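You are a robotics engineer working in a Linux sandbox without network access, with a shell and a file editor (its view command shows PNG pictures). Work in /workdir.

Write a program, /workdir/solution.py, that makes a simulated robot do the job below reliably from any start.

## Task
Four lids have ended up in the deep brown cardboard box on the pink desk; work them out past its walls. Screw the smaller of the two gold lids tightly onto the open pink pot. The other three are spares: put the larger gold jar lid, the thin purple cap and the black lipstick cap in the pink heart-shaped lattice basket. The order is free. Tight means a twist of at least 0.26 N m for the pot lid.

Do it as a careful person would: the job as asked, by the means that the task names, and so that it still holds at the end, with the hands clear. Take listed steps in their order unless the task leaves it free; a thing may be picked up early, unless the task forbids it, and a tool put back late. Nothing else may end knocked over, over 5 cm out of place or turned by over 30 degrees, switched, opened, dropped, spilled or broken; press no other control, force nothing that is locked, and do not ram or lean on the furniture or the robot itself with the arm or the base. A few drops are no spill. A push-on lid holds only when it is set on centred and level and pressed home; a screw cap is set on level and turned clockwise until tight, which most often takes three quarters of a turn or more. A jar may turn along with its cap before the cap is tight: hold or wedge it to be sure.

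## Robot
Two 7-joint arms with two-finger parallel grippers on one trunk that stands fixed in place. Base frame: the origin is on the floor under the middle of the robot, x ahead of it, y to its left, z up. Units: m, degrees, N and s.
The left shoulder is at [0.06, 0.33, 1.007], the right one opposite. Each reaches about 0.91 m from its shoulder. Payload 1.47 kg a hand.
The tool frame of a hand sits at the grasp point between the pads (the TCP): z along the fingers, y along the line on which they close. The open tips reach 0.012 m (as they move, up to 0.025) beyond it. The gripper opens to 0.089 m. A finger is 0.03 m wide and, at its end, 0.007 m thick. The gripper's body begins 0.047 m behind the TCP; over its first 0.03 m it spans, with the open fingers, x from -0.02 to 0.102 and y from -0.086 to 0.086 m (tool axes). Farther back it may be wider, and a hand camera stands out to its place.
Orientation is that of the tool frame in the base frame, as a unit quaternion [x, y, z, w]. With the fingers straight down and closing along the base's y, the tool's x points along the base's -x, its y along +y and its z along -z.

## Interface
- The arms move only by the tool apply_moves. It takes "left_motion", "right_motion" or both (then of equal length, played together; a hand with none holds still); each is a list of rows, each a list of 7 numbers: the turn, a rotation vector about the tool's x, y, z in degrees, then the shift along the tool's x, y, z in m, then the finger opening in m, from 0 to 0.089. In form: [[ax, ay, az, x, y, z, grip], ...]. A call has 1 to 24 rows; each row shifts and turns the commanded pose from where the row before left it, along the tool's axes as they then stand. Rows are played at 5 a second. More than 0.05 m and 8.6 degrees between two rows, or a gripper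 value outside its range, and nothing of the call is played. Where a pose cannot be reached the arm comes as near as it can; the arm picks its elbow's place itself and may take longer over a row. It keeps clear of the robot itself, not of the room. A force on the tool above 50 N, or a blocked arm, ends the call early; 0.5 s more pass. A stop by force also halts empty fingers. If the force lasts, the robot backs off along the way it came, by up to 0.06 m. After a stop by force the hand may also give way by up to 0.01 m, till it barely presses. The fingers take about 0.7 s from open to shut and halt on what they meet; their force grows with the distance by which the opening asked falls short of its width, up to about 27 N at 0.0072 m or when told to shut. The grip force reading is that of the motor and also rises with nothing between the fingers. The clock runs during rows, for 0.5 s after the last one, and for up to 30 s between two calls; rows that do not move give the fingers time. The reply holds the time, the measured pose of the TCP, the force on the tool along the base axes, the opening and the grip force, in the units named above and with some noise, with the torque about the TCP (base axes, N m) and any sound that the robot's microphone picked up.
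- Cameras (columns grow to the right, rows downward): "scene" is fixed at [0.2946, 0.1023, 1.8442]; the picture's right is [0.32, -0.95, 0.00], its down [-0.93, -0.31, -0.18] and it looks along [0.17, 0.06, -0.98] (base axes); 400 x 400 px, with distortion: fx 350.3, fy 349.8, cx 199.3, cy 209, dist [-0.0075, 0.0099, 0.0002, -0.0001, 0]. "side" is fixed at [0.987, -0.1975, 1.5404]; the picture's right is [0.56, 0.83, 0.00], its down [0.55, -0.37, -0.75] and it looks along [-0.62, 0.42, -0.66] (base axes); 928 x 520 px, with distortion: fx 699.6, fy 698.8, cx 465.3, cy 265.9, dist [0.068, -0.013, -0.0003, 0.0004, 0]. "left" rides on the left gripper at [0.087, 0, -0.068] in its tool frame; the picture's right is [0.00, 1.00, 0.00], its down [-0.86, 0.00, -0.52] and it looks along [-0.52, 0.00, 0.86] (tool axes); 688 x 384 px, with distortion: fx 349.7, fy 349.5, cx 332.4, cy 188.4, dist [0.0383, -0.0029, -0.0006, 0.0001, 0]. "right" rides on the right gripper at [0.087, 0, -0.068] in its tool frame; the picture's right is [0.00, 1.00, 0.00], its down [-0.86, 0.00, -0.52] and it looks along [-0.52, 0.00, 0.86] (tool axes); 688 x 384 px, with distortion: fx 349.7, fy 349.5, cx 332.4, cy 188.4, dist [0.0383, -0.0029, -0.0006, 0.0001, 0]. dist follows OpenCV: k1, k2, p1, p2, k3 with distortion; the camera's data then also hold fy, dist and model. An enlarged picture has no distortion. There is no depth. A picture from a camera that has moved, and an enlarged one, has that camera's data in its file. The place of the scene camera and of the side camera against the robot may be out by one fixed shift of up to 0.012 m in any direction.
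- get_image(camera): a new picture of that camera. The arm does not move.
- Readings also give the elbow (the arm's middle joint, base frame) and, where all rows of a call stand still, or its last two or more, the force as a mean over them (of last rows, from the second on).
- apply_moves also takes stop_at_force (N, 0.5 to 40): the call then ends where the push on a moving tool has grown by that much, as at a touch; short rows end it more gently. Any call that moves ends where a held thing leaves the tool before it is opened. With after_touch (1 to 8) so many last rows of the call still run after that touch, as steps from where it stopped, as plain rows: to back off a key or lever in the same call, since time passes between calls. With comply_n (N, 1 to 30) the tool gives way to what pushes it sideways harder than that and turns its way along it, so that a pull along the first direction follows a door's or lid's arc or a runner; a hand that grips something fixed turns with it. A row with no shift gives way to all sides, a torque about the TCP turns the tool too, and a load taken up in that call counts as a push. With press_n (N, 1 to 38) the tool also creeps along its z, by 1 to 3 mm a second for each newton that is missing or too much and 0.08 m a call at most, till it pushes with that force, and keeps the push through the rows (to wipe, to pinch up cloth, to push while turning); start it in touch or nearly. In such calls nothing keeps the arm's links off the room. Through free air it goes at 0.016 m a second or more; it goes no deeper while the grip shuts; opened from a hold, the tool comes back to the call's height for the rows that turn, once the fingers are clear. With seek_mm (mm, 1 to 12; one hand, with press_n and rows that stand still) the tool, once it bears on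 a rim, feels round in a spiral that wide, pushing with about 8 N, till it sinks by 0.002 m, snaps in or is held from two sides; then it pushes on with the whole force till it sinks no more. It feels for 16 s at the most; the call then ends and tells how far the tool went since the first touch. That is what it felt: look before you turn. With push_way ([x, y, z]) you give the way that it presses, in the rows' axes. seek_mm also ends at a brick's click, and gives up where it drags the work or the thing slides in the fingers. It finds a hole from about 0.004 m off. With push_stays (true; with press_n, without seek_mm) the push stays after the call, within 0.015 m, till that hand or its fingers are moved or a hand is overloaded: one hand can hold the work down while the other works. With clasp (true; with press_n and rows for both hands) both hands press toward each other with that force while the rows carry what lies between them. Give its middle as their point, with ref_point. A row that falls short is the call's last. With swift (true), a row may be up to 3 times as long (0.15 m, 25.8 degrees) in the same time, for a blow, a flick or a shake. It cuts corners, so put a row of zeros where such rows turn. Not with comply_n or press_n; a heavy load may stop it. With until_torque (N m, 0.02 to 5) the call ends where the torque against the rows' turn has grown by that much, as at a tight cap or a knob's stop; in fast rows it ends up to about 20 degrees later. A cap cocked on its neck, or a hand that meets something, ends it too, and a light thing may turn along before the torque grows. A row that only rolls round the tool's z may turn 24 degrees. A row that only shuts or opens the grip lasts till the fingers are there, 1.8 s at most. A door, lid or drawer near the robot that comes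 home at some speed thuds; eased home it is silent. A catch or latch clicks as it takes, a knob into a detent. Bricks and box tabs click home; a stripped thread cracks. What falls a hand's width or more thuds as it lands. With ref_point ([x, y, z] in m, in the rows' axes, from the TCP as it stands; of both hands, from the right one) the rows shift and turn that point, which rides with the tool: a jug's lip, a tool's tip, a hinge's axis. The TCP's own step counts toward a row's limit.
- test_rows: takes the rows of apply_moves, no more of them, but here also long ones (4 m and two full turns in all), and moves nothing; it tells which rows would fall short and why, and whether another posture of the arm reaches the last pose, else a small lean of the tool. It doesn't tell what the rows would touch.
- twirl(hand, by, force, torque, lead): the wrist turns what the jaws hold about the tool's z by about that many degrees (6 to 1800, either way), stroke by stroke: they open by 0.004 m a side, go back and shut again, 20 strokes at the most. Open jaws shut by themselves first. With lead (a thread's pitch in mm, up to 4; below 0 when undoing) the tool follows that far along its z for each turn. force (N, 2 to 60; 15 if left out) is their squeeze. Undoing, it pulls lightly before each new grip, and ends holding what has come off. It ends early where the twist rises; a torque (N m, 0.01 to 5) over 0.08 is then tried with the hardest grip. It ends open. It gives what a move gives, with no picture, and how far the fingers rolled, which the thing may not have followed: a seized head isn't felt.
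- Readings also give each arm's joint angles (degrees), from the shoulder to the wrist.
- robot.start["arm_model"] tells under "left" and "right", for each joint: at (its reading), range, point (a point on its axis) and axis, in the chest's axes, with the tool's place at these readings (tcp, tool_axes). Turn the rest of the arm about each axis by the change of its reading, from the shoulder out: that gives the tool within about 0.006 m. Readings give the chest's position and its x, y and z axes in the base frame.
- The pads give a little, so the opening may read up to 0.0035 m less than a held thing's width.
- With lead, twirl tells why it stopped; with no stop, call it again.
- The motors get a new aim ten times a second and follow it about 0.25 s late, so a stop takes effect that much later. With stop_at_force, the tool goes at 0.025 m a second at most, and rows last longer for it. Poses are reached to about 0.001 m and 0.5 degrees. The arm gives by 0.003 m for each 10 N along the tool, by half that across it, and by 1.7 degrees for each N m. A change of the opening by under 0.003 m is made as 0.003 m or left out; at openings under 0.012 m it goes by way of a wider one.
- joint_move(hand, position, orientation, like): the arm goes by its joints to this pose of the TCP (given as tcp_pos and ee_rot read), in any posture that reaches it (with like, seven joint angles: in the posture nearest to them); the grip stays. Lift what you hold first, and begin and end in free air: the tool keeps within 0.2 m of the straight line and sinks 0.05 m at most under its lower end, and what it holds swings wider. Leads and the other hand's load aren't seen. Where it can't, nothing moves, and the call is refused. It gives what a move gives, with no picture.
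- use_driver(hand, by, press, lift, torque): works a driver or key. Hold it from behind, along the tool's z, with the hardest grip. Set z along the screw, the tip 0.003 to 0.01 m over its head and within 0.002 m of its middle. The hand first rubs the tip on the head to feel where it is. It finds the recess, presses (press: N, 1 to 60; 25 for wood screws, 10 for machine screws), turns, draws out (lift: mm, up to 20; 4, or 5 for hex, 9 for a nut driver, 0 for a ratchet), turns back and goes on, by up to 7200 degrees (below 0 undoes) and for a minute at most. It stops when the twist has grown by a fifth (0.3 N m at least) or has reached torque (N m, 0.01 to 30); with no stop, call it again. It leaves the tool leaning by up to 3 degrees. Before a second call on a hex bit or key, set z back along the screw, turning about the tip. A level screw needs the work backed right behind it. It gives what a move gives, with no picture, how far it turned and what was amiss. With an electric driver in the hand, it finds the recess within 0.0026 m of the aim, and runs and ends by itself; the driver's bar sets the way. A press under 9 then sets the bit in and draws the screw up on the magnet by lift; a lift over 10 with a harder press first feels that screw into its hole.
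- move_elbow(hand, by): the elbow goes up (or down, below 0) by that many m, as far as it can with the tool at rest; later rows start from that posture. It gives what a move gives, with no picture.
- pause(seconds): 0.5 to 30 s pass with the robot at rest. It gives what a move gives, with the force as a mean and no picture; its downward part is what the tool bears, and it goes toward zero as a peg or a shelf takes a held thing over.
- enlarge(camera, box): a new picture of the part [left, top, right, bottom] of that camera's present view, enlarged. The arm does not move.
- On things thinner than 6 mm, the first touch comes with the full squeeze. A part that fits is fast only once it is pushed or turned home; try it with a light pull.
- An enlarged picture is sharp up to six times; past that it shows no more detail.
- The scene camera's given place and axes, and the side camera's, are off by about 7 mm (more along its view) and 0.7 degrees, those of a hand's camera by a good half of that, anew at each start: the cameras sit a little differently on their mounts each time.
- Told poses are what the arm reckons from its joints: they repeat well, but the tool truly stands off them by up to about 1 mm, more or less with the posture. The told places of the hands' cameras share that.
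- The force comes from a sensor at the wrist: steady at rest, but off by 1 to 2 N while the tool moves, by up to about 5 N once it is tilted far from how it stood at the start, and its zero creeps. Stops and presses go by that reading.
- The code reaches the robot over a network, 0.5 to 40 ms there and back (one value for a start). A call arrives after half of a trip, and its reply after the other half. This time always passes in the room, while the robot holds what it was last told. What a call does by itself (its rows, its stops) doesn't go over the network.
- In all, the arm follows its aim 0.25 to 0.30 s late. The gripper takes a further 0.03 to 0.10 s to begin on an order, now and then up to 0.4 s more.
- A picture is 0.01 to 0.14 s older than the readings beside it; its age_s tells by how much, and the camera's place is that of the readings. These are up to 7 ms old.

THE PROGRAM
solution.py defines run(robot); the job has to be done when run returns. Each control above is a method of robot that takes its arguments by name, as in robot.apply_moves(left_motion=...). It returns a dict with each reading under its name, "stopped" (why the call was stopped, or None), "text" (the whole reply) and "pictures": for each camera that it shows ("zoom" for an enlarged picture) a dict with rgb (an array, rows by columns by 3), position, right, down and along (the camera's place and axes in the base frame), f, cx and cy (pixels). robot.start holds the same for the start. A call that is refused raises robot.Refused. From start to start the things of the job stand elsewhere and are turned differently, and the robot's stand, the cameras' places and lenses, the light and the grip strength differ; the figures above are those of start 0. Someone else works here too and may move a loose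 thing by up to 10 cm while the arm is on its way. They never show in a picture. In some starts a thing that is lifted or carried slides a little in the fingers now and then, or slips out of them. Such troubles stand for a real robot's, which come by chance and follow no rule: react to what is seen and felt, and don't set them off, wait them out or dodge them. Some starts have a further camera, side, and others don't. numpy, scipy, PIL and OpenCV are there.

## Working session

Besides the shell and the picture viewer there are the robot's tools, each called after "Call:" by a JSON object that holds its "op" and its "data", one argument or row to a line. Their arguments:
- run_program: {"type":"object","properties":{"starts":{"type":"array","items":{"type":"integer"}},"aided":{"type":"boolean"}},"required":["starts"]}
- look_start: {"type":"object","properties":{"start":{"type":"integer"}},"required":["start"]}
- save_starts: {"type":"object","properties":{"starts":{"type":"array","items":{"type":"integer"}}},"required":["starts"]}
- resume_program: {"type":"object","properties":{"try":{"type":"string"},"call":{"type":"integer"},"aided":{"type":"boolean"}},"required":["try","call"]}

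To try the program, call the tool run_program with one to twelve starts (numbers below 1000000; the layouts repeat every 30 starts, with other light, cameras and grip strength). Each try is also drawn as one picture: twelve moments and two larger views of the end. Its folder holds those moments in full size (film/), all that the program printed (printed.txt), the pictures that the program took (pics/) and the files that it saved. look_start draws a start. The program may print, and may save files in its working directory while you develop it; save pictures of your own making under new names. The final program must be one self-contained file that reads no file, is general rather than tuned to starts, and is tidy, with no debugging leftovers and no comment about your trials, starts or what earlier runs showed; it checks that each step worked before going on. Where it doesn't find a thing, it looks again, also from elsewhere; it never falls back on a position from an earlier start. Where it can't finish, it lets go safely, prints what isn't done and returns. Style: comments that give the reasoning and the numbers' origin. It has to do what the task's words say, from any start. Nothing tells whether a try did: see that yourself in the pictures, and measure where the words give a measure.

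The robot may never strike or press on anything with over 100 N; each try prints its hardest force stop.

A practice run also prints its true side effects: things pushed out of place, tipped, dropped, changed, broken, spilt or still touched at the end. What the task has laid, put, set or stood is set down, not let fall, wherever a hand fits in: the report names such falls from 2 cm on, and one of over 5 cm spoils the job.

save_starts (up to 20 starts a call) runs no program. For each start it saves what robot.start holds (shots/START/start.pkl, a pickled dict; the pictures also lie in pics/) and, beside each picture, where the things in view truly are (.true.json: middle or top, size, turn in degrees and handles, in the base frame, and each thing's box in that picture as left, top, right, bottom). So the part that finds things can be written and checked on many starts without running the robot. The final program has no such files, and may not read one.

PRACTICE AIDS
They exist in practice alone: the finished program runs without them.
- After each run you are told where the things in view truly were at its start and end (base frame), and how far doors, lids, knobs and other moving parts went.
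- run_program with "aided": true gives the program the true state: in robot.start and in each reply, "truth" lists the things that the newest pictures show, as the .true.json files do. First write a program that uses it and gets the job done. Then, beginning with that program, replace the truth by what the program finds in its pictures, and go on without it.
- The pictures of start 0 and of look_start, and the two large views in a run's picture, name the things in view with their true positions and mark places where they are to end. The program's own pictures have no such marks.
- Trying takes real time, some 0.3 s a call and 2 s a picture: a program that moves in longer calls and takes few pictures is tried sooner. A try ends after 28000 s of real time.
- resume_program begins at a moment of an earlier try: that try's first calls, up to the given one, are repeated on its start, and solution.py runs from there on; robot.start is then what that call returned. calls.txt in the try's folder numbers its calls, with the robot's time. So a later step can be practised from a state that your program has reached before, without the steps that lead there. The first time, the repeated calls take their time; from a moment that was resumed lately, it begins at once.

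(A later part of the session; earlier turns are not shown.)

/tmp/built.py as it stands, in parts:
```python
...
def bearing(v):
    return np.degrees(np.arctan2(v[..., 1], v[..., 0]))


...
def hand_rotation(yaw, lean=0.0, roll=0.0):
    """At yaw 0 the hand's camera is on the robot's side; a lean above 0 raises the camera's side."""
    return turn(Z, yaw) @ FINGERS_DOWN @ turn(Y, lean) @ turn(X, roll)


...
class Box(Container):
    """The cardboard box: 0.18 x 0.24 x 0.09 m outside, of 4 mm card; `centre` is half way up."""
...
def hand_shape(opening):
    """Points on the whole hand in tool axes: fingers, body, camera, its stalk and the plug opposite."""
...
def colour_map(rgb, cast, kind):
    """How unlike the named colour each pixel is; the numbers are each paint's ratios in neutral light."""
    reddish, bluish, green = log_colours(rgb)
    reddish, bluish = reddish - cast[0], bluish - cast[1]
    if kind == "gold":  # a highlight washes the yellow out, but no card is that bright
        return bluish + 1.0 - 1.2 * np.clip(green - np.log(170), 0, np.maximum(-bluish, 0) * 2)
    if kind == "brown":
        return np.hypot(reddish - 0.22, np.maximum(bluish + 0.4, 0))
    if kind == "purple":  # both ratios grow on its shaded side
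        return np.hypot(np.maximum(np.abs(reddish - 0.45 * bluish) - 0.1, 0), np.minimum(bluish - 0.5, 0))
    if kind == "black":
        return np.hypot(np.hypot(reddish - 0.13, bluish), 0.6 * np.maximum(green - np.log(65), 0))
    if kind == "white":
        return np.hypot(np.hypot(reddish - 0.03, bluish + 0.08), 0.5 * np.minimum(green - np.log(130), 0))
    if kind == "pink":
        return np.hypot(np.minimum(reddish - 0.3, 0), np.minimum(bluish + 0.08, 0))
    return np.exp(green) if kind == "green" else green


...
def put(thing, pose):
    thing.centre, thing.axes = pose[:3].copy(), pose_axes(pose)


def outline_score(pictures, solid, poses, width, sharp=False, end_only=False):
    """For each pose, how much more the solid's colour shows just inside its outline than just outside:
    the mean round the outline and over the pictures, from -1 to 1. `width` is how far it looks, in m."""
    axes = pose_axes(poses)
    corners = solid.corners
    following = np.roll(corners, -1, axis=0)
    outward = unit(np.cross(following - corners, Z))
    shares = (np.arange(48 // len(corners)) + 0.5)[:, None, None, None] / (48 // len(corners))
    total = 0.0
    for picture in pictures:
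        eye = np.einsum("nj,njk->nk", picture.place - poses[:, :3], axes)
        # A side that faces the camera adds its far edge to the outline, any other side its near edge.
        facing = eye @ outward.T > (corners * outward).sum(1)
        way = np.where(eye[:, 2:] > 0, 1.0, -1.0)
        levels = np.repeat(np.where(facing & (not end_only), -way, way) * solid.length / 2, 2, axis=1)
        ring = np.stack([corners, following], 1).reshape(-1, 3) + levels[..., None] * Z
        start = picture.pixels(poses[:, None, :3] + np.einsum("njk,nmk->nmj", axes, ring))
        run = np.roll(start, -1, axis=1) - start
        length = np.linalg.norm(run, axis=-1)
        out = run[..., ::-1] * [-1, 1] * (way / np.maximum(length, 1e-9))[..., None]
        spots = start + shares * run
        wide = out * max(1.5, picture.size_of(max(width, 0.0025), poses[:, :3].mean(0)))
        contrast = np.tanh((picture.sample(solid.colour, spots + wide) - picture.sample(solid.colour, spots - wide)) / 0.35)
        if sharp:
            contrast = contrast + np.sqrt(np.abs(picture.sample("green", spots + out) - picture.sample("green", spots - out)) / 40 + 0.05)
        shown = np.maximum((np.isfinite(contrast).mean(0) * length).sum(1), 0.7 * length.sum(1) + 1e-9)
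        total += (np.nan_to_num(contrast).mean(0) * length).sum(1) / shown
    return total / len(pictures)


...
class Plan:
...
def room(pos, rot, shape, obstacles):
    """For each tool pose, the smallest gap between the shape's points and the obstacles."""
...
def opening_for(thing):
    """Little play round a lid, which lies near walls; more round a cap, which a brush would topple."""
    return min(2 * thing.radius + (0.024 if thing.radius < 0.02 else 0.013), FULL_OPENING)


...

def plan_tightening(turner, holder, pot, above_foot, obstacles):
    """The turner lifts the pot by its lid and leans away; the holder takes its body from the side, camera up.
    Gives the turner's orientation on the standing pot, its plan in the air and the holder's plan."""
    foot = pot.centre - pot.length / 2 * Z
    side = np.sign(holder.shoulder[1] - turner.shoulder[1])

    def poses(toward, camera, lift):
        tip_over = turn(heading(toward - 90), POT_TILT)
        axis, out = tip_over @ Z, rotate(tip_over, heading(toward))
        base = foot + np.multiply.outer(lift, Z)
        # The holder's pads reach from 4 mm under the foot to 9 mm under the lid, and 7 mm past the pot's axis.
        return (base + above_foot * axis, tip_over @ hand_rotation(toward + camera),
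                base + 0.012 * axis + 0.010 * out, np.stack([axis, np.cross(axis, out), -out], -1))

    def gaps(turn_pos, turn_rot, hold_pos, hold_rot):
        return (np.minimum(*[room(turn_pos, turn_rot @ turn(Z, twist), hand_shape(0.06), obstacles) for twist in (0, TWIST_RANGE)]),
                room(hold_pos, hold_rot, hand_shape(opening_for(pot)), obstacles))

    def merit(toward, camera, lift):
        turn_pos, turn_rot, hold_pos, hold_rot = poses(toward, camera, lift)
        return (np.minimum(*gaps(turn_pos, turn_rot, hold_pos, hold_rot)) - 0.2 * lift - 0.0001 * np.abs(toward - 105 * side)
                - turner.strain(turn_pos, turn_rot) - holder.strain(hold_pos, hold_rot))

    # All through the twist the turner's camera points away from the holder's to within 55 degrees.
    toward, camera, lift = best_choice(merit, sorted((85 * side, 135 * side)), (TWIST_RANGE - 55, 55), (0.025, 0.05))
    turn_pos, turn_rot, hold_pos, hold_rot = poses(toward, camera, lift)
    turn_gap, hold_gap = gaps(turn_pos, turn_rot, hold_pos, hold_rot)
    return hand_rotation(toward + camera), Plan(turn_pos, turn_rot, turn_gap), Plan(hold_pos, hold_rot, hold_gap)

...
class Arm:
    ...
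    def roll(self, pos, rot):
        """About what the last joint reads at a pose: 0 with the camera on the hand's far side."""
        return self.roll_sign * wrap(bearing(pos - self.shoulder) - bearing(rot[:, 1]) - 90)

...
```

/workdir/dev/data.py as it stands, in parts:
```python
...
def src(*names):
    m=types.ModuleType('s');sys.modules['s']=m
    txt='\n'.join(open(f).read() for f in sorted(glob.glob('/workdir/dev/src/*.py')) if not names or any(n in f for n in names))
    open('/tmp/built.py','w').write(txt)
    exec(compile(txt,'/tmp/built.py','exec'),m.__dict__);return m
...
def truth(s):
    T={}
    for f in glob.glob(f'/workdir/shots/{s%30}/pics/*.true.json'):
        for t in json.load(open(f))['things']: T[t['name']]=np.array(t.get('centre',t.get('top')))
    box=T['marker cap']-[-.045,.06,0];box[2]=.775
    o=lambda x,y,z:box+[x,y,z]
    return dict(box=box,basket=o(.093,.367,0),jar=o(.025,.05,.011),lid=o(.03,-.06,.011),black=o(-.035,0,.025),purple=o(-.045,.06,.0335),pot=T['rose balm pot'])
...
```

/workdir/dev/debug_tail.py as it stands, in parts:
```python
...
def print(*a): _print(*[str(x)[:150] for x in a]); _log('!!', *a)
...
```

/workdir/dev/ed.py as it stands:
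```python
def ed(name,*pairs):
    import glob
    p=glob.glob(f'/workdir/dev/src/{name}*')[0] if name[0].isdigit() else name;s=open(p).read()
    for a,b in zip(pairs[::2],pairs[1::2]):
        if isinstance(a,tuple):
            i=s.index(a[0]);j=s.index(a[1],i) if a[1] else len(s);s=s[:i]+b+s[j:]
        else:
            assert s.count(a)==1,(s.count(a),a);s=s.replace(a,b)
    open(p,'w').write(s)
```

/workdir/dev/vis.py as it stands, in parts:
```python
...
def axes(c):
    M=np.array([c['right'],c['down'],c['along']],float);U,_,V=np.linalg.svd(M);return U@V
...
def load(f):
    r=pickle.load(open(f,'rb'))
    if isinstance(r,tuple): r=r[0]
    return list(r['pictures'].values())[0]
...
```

```bash
cd /workdir && cat > /tmp/r.py <<'E'
import sys;sys.path.insert(0,'dev')
from data import *
S=src();S.AMPLE=.05
for s in range(30):
    T=truth(s);box=S.Box();S.put(box,np.r_[T['box'][:2],.82,0,0])
    pos=np.r_[T['pot'][:2],.830]
    rots=S.hand_rotation(np.arange(0,360,10.))
    print(s,np.round(T['pot'][:2]-T['box'][:2],3),[round(float(S.room(pos,rots,S.hand_shape(w),[box]).min()),4) for w in (.061,.071)],end=' | ')
    if s%2: print()
E
python3 /tmp/r.py; python3 - <<'E'
import json,glob
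T={}
for f in glob.glob('/workdir/shots/0/pics/*.true.json'):
    for t in json.load(open(f))['things']: T[t['name']]=t
for k,t in T.items(): print(k,t.get('centre',t.get('top')),t.get('size'))
E
```

```text
0 [-0.173 -0.106] [0.0169, 0.0146] | 1 [-0.179 -0.002] [0.0215, 0.0203] | 
2 [-0.163 -0.091] [0.009, 0.0061] | 3 [-0.153  0.01 ] [0.0024, 0.0016] | 
4 [-0.157  0.005] [0.0036, 0.0023] | 5 [-0.154  0.118] [0.0024, 0.0016] | 
6 [-0.157 -0.023] [0.0036, 0.0023] | 7 [-0.16   0.132] [0.0079, 0.0054] | 
8 [-0.175  0.006] [0.0185, 0.0165] | 9 [-0.144 -0.056] [-0.0015, -0.002] | 
10 [-0.168 -0.009] [0.0134, 0.01] | 11 [-0.17   0.018] [0.0147, 0.0118] | 
12 [-0.144 -0.057] [-0.0015, -0.002] | 13 [-0.15   0.135] [0.0023, 0.0014] | 
14 [-0.147  0.009] [-0.0009, -0.0016] | 15 [-0.166  0.143] [0.0152, 0.0123] | 
16 [-0.157 -0.068] [0.0036, 0.0023] | 17 [-0.156  0.109] [0.0029, 0.0017] | 
18 [-0.17   0.041] [0.0147, 0.0118] | 19 [-0.177  0.113] [0.0201, 0.0184] | 
20 [-0.146 -0.007] [-0.0009, -0.0016] | 21 [-0.179 -0.111] [0.0215, 0.0203] | 
22 [-0.163 -0.159] [0.018, 0.0159] | 23 [-0.158  0.126] [0.0052, 0.0039] | 
24 [-0.147  0.014] [-0.0009, -0.0016] | 25 [-0.144 -0.015] [-0.0015, -0.002] | 
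26 [-0.177 -0.058] [0.0201, 0.0184] | 27 [-0.147 -0.057] [-0.0009, -0.0016] | 
28 [-0.166 -0.04 ] [0.0117, 0.0083] | 29 [-0.166  0.13 ] [0.0129, 0.0098] | 
rose balm pot [0.397, -0.086, 0.797] [0.06, 0.06, 0.044]
jar lid [0.595, 0.07, 0.786] [0.082, 0.082, 0.014]
lattice basket [0.663, 0.387, 0.779] [0.136, 0.08]
lipstick cap [0.535, 0.02, 0.8] [0.022, 0.022, 0.042]
marker cap [0.525, 0.08, 0.808] [0.016, 0.016, 0.059]
gold hair clip [0.395, 0.232, 0.78] [0.084, 0.02, 0.011]
finger ring [0.514, 0.347, 0.798] [0.021, 0.024, 0.006]
ring tray [0.496, 0.329, 0.791] [0.2, 0.105, 0.032]
```

View /workdir/start0/pics/000_side.png

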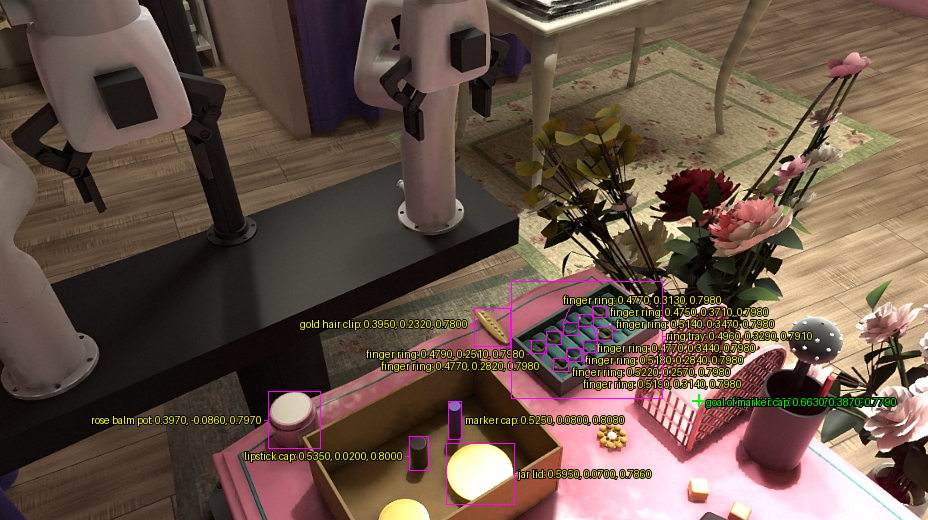

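```bash
cd /workdir && cut -c1-210 runs/013_start0/printed.txt | head -60; echo; grep -n "until_torque" runs/013_start0/solution.py runs/009_start0/solution.py | cut -c1-220
```

```text
left go [0.4  0.25 1.  ] err [ 0.4 -0.1  0. ] 0.2 stop None F [-0.1, 0.1, -0.5] T [-0.01, -0.02, 0.0] w 0.08 0.1 J [52.2, -29.7, -32.7, 134.6, -16.4, 72.0, -151.7] t 32.0 []
left go [0.3749 0.0043 0.9272] err [ 0.3  0.1 -0.5] 0.6 stop None F [-1.2, -0.4, -0.8] T [0.02, -0.07, 0.11] w 0.08 0.0 J [80.3, -17.5, -42.9, 151.7, 112.4, 26.4, -144.4] t 35.6 []
right go [ 0.3986 -0.0841  0.8505] err [-0.2 -0.2 -0.5] 0.1 stop None F [0.0, 0.2, -1.3] T [-0.02, 0.01, 0.0] w 0.0605 24.2 J [62.2, 0.5, -26.2, 137.7, 0.4, 41.6, 137.3] t 36.3 []
right go [ 0.4053 -0.1093  0.864 ] err [0.4 0.4 0.7] 0.1 stop None F [0.1, 0.0, -1.3] T [-0.03, 0.01, 0.01] w 0.0605 25.3 J [56.5, -3.6, -35.0, 141.7, 38.5, 44.5, 94.5] t 38.1 []
[('rose', [0.402, -0.094, 0.835], 91.0, 28), ('pot ', [0.404, -0.103, 0.852], 51.0, 28)]
left go [ 0.3863 -0.0384  0.8538] err [-0.2 -0.2  0.5] 0.2 stop None F [-0.9, -0.2, -0.5] T [0.02, -0.05, 0.06] w 0.08 0.0 J [81.2, 7.7, -42.5, 145.8, 127.2, 44.6, -150.6] t 39.6 []
left go [ 0.3978 -0.081   0.8303] err [-0.3 -0.4  0.1] 0.4 stop None F [-1.3, -0.4, -0.6] T [0.03, -0.08, 0.13] w 0.08 0.0 J [83.4, 19.7, -41.2, 138.9, 133.6, 49.6, -148.5] t 42.6 []
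p [0.4056, -0.1088, 0.8647] F [0.0, 0.1, -1.1] T [-0.06, -0.01, 0.0] w 0.0605 J7 94.5 []
left go [ 0.3978 -0.081   0.8303] err [0.1 0.  0.2] 0.4 stop None F [-1.0, -0.3, -0.4] T [0.04, -0.06, 0.11] w 0.0584 27.4 J [83.7, 19.4, -41.2, 138.8, 134.0, 48.5, -148.3] t 44.5 []
p [0.4055, -0.1088, 0.8647] F [-0.2, -0.1, -1.1] T [-0.03, -0.01, -0.01] w 0.0605 J7 94.5 []
0.233 -0.099 p [0.4056, -0.1084, 0.8644] F [-1.5, -0.5, -0.3] T [-0.01, -0.01, 0.26] w 0.0605 J7 98.1 [] 0.0584 
0.309 -0.232 p [0.4058, -0.1088, 0.8646] F [-1.9, -0.1, -0.9] T [0.06, -0.1, 0.29] w 0.0605 J7 102.1 [] 0.0584 [('rose', [0.401, -0.094, 0.835], 90.0, 28), ('pot ', [0.404, -0.103, 0.852], 44.0, 28)]
0.373 -0.275 p [0.4056, -0.1086, 0.8645] F [-2.0, -0.4, -0.8] T [0.01, -0.08, 0.38] w 0.0605 J7 106.1 [] 0.0584 
0.44 -0.315 p [0.4056, -0.1086, 0.8645] F [-1.9, -0.8, -1.5] T [-0.03, -0.14, 0.43] w 0.0605 J7 109.8 [] 0.0584 [('rose', [0.401, -0.094, 0.835], 90.0, 28), ('pot ', [0.404, -0.103, 0.852], 36.0, 28)]

runs/009_start0/solution.py:57:    r=robot.apply_moves(right_motion=[[0,0,11,0,0,0,0]]*24,press_n=11,until_torque=0.05)
```

```bash
cd /workdir && sed -n 45,75p runs/009_start0/solution.py | cut -c1-200; cut -c1-230 runs/009_start0/printed.txt | head -24
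```

```text
    r=b.r.get_image(camera=cam)
    for t in r['truth']:
        if any(n in t['name'] for n in names): print('   truth',t)
def yaws(b,cam):
    r=b.r.get_image(camera=cam)
    return [(t['name'][:4],t['centre'],t['yaw'],t['tilt']) for t in r['truth'] if t['name'] in('pot lid','rose balm pot')]
def brief(r,h):
    ex=[l[:90] for l in r['text'].split('\n') if not l.startswith(('left_','right_','chest','time','left joints','right joints'))]
    return f"p {r[h+'_tcp_pos']} F {r[h+'_wrist_force']} T {r[h+'_wrist_torque']} w {r[h+'_gripper_width']} J7 {r[h+'_joint angles'][6]} {ex}"
def run(robot):
    b=B(robot);h='right'
    r=robot.apply_moves(right_motion=[[0,0,10,0,0,0,0]]*2,press_n=11);print(brief(r,h))
    r=robot.apply_moves(right_motion=[[0,0,11,0,0,0,0]]*24,press_n=11,until_torque=0.05)
    print(brief(r,h),yaws(b,h));b.last=r
    p,R=b.pose(h)
    b.go(h,p,R,.075,hold=2)
    b.go(h,p+[0,0,.03],R)
    for k in range(2): b.go(h,p+[0,0,.03],Rz(90*(k+1))@R,.038)
    R=b.pose(h)[1]
    b.go(h,p+[0,0,.005],R,stop_at_force=4)
    r=robot.apply_moves(right_motion=[[0,0,0,0,0,0,.038]]*6,press_n=37);print(brief(r,h),yaws(b,h))
    for i in range(13):
        r=robot.apply_moves(right_motion=[[0,0,3,0,0,0,.038]]*3+[[0,0,0,0,0,0,.038]]*2,press_n=37)
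        print(brief(r,h),yaws(b,h))
        if r['stopped'] or r['right_wrist_torque'][2]>.5: break
p [0.3978, -0.0857, 0.8331] F [-2.1, -2.2, 10.7] T [-0.15, 0.14, 0.05] w 0.0605 J7 -95.4 []
p [0.3986, -0.0843, 0.8303] F [0.2, -0.7, 0.3] T [-0.02, -0.01, -0.01] w 0.0605 J7 135.8 ['stopped in row 23 (right hand): the torque grew by the amount asked; the commanded pose is'] [('rose', [0.399, -0.085, 0.797], 93.0, 0), ('
right go [ 0.3986 -0.0843  0.8303] err [-0.1  0.2  0. ] 0.0 stop None F [0.2, 0.1, -0.2] T [-0.02, 0.03, 0.0] w 0.0752 0.1 J [62.3, 3.3, -26.3, 138.6, 2.4, 38.2, 135.8] t 32.1 []
right go [ 0.3986 -0.0843  0.8603] err [ 0.   0.8 -0.7] 0.0 stop None F [0.1, 0.1, 0.1] T [-0.01, 0.01, 0.0] w 0.0752 0.1 J [62.1, -0.7, -26.1, 137.0, -0.4, 43.3, 138.0] t 33.6 []
right go [ 0.3986 -0.0843  0.8603] err [ 0.2 -0.4  0.2] 0.3 stop None F [0.0, 0.0, 0.0] T [0.01, 0.0, 0.0] w 0.0384 0.1 J [59.6, -0.7, -23.7, 136.8, -0.1, 43.9, 47.3] t 36.6 []
right go [ 0.3986 -0.0843  0.8603] err [ 0.2 -0.6  0.2] 0.4 stop None F [0.1, 0.1, 0.0] T [-0.02, 0.01, 0.0] w 0.0384 0.1 J [57.3, -0.7, -21.4, 136.7, -0.4, 44.0, -41.9] t 39.5 []
right go [ 0.3986 -0.0843  0.8353] err [-0.1 -1.  13.2] 0.2 stop stopped in row 1 (right hand): the force on the tool changed by as much as was asked; the commanded pose now lies on the row's line, as far along as the tool got F [
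p [0.4017, -0.0828, 0.8479] F [-8.1, -7.7, 38.0] T [-0.36, 0.56, 0.07] w 0.034 J7 -43.1 [] [('rose', [0.399, -0.083, 0.797], 93.0, 0), ('pot ', [0.399, -0.083, 0.817], 54.0, 0)]
p [0.4037, -0.0813, 0.8432] F [-2.2, -2.7, 28.2] T [-0.19, 0.11, 0.02] w 0.0453 J7 -34.5 [] [('rose', [0.4, -0.083, 0.797], 93.0, 0), ('pot ', [0.4, -0.083, 0.817], 48.0, 0)]
p [0.4043, -0.0799, 0.8331] F [2.6, 2.1, 21.1] T [-0.04, 0.03, 0.0] w 0.0481 J7 -26.0 [] [('rose', [0.4, -0.083, 0.797], 92.0, 0), ('pot ', [0.4, -0.083, 0.817], 48.0, 0)]
p [0.4026, -0.0811, 0.8063] F [3.1, 3.4, 8.9] T [-0.07, 0.06, 0.01] w 0.0725 J7 -18.8 [] [('rose', [0.399, -0.083, 0.797], 92.0, 0), ('pot ', [0.399, -0.083, 0.817], 48.0, 0)]
p [0.4035, -0.08, 0.8] F [-5.3, -4.0, 36.5] T [-0.01, 0.01, 0.12] w 0.0768 J7 -10.7 [] [('rose', [0.399, -0.083, 0.797], 92.0, 0), ('pot ', [0.399, -0.083, 0.817], 47.0, 0)]
p [0.4044, -0.0785, 0.7984] F [-4.4, -2.5, 37.9] T [-0.08, -0.02, 0.12] w 0.0812 J7 -2.4 [] [('rose', [0.4, -0.083, 0.797], 91.0, 0), ('pot ', [0.4, -0.083, 0.817], 47.0, 0)]
p [0.4057, -0.0762, 0.7961] F [-1.0, 1.9, 36.9] T [-0.25, 0.05, 0.17] w 0.0872 J7 6.5 [] [('rose', [0.4, -0.083, 0.797], 91.0, 0), ('pot ', [0.4, -0.083, 0.817], 46.0, 0)]
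p [0.4065, -0.0759, 0.7944] F [0.0, 2.8, 37.0] T [-0.32, 0.08, 0.21] w 0.0915 J7 15.1 [] [('rose', [0.4, -0.083, 0.797], 90.0, 0), ('pot ', [0.4, -0.083, 0.816], 43.0, 0)]
p [0.4077, -0.0766, 0.7944] F [1.9, 2.3, 37.1] T [-0.48, 0.12, 0.3] w 0.0915 J7 23.3 [] [('rose', [0.4, -0.083, 0.797], 89.0, 0), ('pot ', [0.4, -0.083, 0.816], 37.0, 0)]
p [0.41, -0.0774, 0.7944] F [6.4, 0.9, 37.9] T [-0.58, 0.32, 0.29] w 0.0915 J7 31.8 [] [('rose', [0.399, -0.083, 0.797], 89.0, 0), ('pot ', [0.399, -0.083, 0.816], 37.0, 0)]
p [0.4116, -0.078, 0.7945] F [8.8, -0.3, 37.0] T [-0.6, 0.44, 0.42] w 0.0915 J7 39.8 [] [('rose', [0.399, -0.083, 0.797], 88.0, 0), ('pot ', [0.399, -0.083, 0.816], 36.0, 0)]
p [0.4125, -0.0792, 0.7945] F [10.7, -0.7, 36.3] T [-0.55, 0.53, 0.44] w 0.0915 J7 48.2 [] [('rose', [0.399, -0.083, 0.797], 87.0, 0), ('pot ', [0.399, -0.083, 0.816], 35.0, 0)]
p [0.4123, -0.0802, 0.7947] F [10.3, -4.4, 38.2] T [-0.37, 0.62, 0.4] w 0.0915 J7 56.6 [] [('rose', [0.397, -0.083, 0.797], 83.0, 0), ('pot ', [0.397, -0.083, 0.816], 31.0, 0)]
p [0.4125, -0.0814, 0.7945] F [8.7, -6.0, 40.9] T [-0.63, 0.46, 0.45] w 0.0904 J7 65.6 [] [('rose', [0.396, -0.083, 0.797], 82.0, 0), ('pot ', [0.396, -0.083, 0.816], 30.0, 0)]
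```

```bash
cd /workdir && cat > /tmp/e.py <<'E'
import sys;sys.path.insert(0,'/workdir/dev')
from ed import ed
ed('25',
'''def outline_score(''','''def pose_of(centre, axes):
    """The pose of a cylinder, or one for each of many."""
    along = axes[..., 2]
    return np.concatenate([centre, np.stack([bearing(along), np.degrees(np.arccos(np.clip(along[..., 2], -1, 1)))], -1)], -1)


def outline_score(''')
ed('20',
'''        return bluish + 1.0 - 1.2 * np.clip(green - np.log(170), 0, np.maximum(-bluish, 0) * 2)''',
'''        glare = np.clip((cv2.GaussianBlur(rgb, (0, 0), 0.8).min(-1) - 235.0) / 15, 0, 1)
        return bluish + 1.0 - 1.2 * np.clip(green - np.log(170), 0, np.maximum(-bluish, 0) * 2) - 0.5 * glare''')
ed('30',
'''def plan_tightening(turner''','''def plan_stroke(arm, lid, pos, obstacles):
    """The longest clockwise turn of the upright hand at `pos` that its last joint allows and that takes no
    knuckle near the box. Gives the plan for its start and its length in degrees."""
    step = 10
    rots = hand_rotation(bearing(pos - arm.shoulder) - arm.roll_sign * np.arange(-145, 146, step) * arm.roll_sign - 180)
    gaps = room(pos, rots, hand_shape(opening_for(lid)), obstacles)
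    runs, _ = ndimage.label(gaps >= min(0.005, gaps.max() - 0.001))
    free = np.flatnonzero(runs == np.bincount(runs)[1:].argmax() + 1)
    return Plan(pos, rots[free[0]], gaps[free[0]]), step * (len(free) - 1)


def plan_tightening(turner''',
'''        return (np.minimum(*gaps(turn_pos, turn_rot, hold_pos, hold_rot)) - 0.2 * lift - 0.0001 * np.abs(toward - 105 * side)
''','''        on_desk = room(foot + above_foot * Z, hand_rotation(toward + camera), hand_shape(0.074), obstacles)
        return (np.min([on_desk, *gaps(turn_pos, turn_rot, hold_pos, hold_rot)], axis=0) - 0.2 * lift - 0.0001 * np.abs(toward - 105 * side)
''')
E
python3 /tmp/e.py; python3 - <<'E'
import sys;sys.path.insert(0,'/workdir/dev')
from data import *
import pickle
st=pickle.load(open('/workdir/shots/0/start.pkl','rb'))
S=src()
class R: start=st
a=S.Arm(R,dict(st),'right');print(a.roll_sign, S.Arm(R,dict(st),'left').roll_sign)
pos=np.array([.4,-.086,.83])
for yaw in (-35+35.6,0,90,180,270): print(yaw,a.roll(pos,S.hand_rotation(yaw)))
print(S.bearing(pos-a.shoulder))
E
cat dev/t_plan.py; grep -n "see basket" runs/017_start0/log.txt | cut -c1-150
```

```text
1.0 -1.0
0.6000000000000014 -144.95410298759992
0 -144.35410298759993
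90 125.64589701240004
180 35.6458970124001
270 -54.354102987599916
35.64589701240007
import sys,time;sys.path.insert(0,'/workdir/dev')
from data import *
np.set_printoptions(suppress=True,linewidth=200,precision=3)
S=src('00','10','15','20','25','30','40')
def ang(rot):
    y=rot[:,1];yaw=S.bearing(y)-90;r=(S.turn(S.Z,yaw)@S.FINGERS_DOWN).T@rot
    return np.round([yaw%360,np.degrees(np.arctan2(r[0,2],r[0,0])),np.degrees(np.arcsin(y[2]))])
for s in map(int,sys.argv[1:]):
    class R: start=pickle.load(open(f'/workdir/shots/{s}/start.pkl','rb'))
    L,Rt=[S.Arm(R,R.start,n) for n in('left','right')];T=truth(s)
    th=dict(jar=S.Cylinder('jar','gold',.082,.014),lid=S.Cylinder('lid','gold',.061,.014),black=S.Cylinder('black','black',.022,.042),purple=S.Cylinder('purple','purple',.016,.059),pot=S.Cylinder('pot','white',.06,.044,.047),box=S.Box(),basket=S.Basket())
    for n,t in th.items(): t.centre=T[n].copy();t.axes=np.eye(3)
    th['box'].centre[2]+=.045
    print('start',s,T['box'],T['pot']-T['box'],L.span,L.wrist_back,L.wrist_aside)
    for n,arm,leans in(('jar',L,(30,33,40)),('black',L,(-30,0,35)),('purple',L,(-30,0,35)),('lid',Rt,(0,0,0))):
        t=th[n];ob=[o for o in th.values() if o is not t];t0=time.time()
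        g=S.plan_grasp(arm,t,ob,leans);print(n,'grasp',ang(g.rot),round(g.room,4),'strain',arm.strain(g.pos,g.rot).round(3),round(time.time()-t0,1))
        if t.flat and g.room<.006:
            d=S.plan_shift(arm,t,ob,leans);p=S.plan_press(arm,t,ob,d/.72);print('  shift',d,'press',ang(p.rot),p.pos-t.centre,round(p.room,4),arm.strain(p.pos,p.rot).round(3));t.centre+=d
            g=S.plan_grasp(arm,t,ob,leans);print('  grasp',ang(g.rot),round(g.room,4),arm.strain(g.pos,g.rot).round(3),round(time.time()-t0,1))
        arm.hold=S.Hold(t,g.rot.T@(t.centre-g.pos),g.rot.T@t.axes);t0=time.time()
        if n!='lid':
            p=S.plan_stowing(arm,th['basket'],[o for o in ob if o is not th['basket']]);c=p.pos+p.rot@arm.hold.offset
            print('  stow',ang(p.rot),c-T['basket'],'fall',((p.pos+arm.hold.shape()@p.rot.T)[:,2].min()-.779).round(4),'tilt',np.degrees(np.arccos((p.rot@arm.hold.axes)[2,2])).round(),'room',round(p.room,4),arm.strain(p.pos,p.rot).round(3),round(time.time()-t0,1))
            t.centre=S.at_height(c,.779+t.length/2)
        else:
            r,a,b=S.plan_tightening(Rt,L,th['pot'],.06,[th['box'],th['basket']]);print('  V',ang(r),'toward',S.bearing(-b.rot[:,2]).round(),b.pos-T['pot'],a.room.round(3),b.room.round(3),round(time.time()-t0,1))
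37:   see basket [ 0.4744 -0.1419  0.7739 87.      0.    ] score 0.19 ERR [-188.6 -528.9   -5.1] tilt None yaw -90.0
38:   see basket [  0.4076   0.0168   0.7739 179.25     0.    ] score 0.20 ERR [-255.4 -370.2   -5.1] tilt None yaw -90.0
39:   see basket [  0.6574   0.302    0.7739 171.875    0.    ] score 0.18 ERR [ -5.6 -85.   -5.1] tilt None yaw -90.0
40:   see basket [  0.6634   0.3646   0.7739 179.375    0.    ] score 0.23 ERR [  0.4 -22.4  -5.1] tilt None yaw -90.0
41:   see basket [ 0.5178  0.1839  0.7739 89.25    0.    ] score 0.17 ERR [-145.2 -203.1   -5.1] tilt None yaw -90.0
42:   see basket [ 0.617   0.2956  0.7739 92.75    0.    ] score 0.15 ERR [-46.  -91.4  -5.1] tilt None yaw -90.0
43:   see basket [  0.6572   0.3904   0.7739 181.       0.    ] score 0.23 ERR [-5.8  3.4 -5.1] tilt None yaw -90.0
44:   see basket [  0.5065   0.2525   0.7739 182.25     0.    ] score 0.24 ERR [-156.5 -134.5   -5.1] tilt None yaw -90.0
45:   see basket [ 0.4345 -0.2257  0.7739 91.75    0.    ] score 0.18 ERR [-228.5 -612.7   -5.1] tilt None yaw -90.0
46:   see basket [ 0.5586 -0.1415  0.7739 89.875   0.    ] score 0.26 ERR [-104.4 -528.5   -5.1] tilt None yaw -90.0
47:   see basket [ 0.4946 -0.1727  0.7739 -1.625   0.    ] score 0.16 ERR [-168.4 -559.8   -5.1] tilt None yaw -90.0
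48:   see basket [ 0.4169 -0.113   0.7739 60.25    0.    ] score 0.11 ERR [-246.1 -500.    -5.1] tilt None yaw -90.0
49:   see basket [ 0.5906 -0.143   0.7739 89.75    0.    ] score 0.20 ERR [ -72.4 -530.    -5.1] tilt None yaw -90.0
50:   see basket [ 0.5047 -0.1406  0.7739 87.75    0.    ] score 0.24 ERR [-158.3 -527.6   -5.1] tilt None yaw -90.0
63:   see basket [  0.664    0.3879   0.7739 180.       0.    ] score 0.45 ERR [  1.    0.9 -62.1] tilt 0 yaw -90.0
66:   see basket [ 0.6641  0.3878  0.7739 -0.375   0.    ] score 0.55 ERR [  1.1   0.7 -62.1] tilt 0 yaw -90.0
119:   see basket [0.6644 0.3879 0.7749 0.25   0.    ] score 0.39 ERR [  1.4   0.9 -61.1] tilt 0 yaw -90.0
219:   see basket [  0.6824   0.3856   0.7749 184.375    0.    ] score 0.40 ERR [  1.4   0.6 -61.1] tilt 0 yaw -85.0
480:   see basket [0.6812 0.3852 0.7749 5.25   0.    ] score 0.47 ERR [  1.2   1.2 -61.1] tilt 0 yaw -85.0
496:   see basket [0.6804 0.3846 0.7749 5.125  0.    ] score 0.53 ERR [  0.4   0.6 -61.1] tilt 0 yaw -85.0
```

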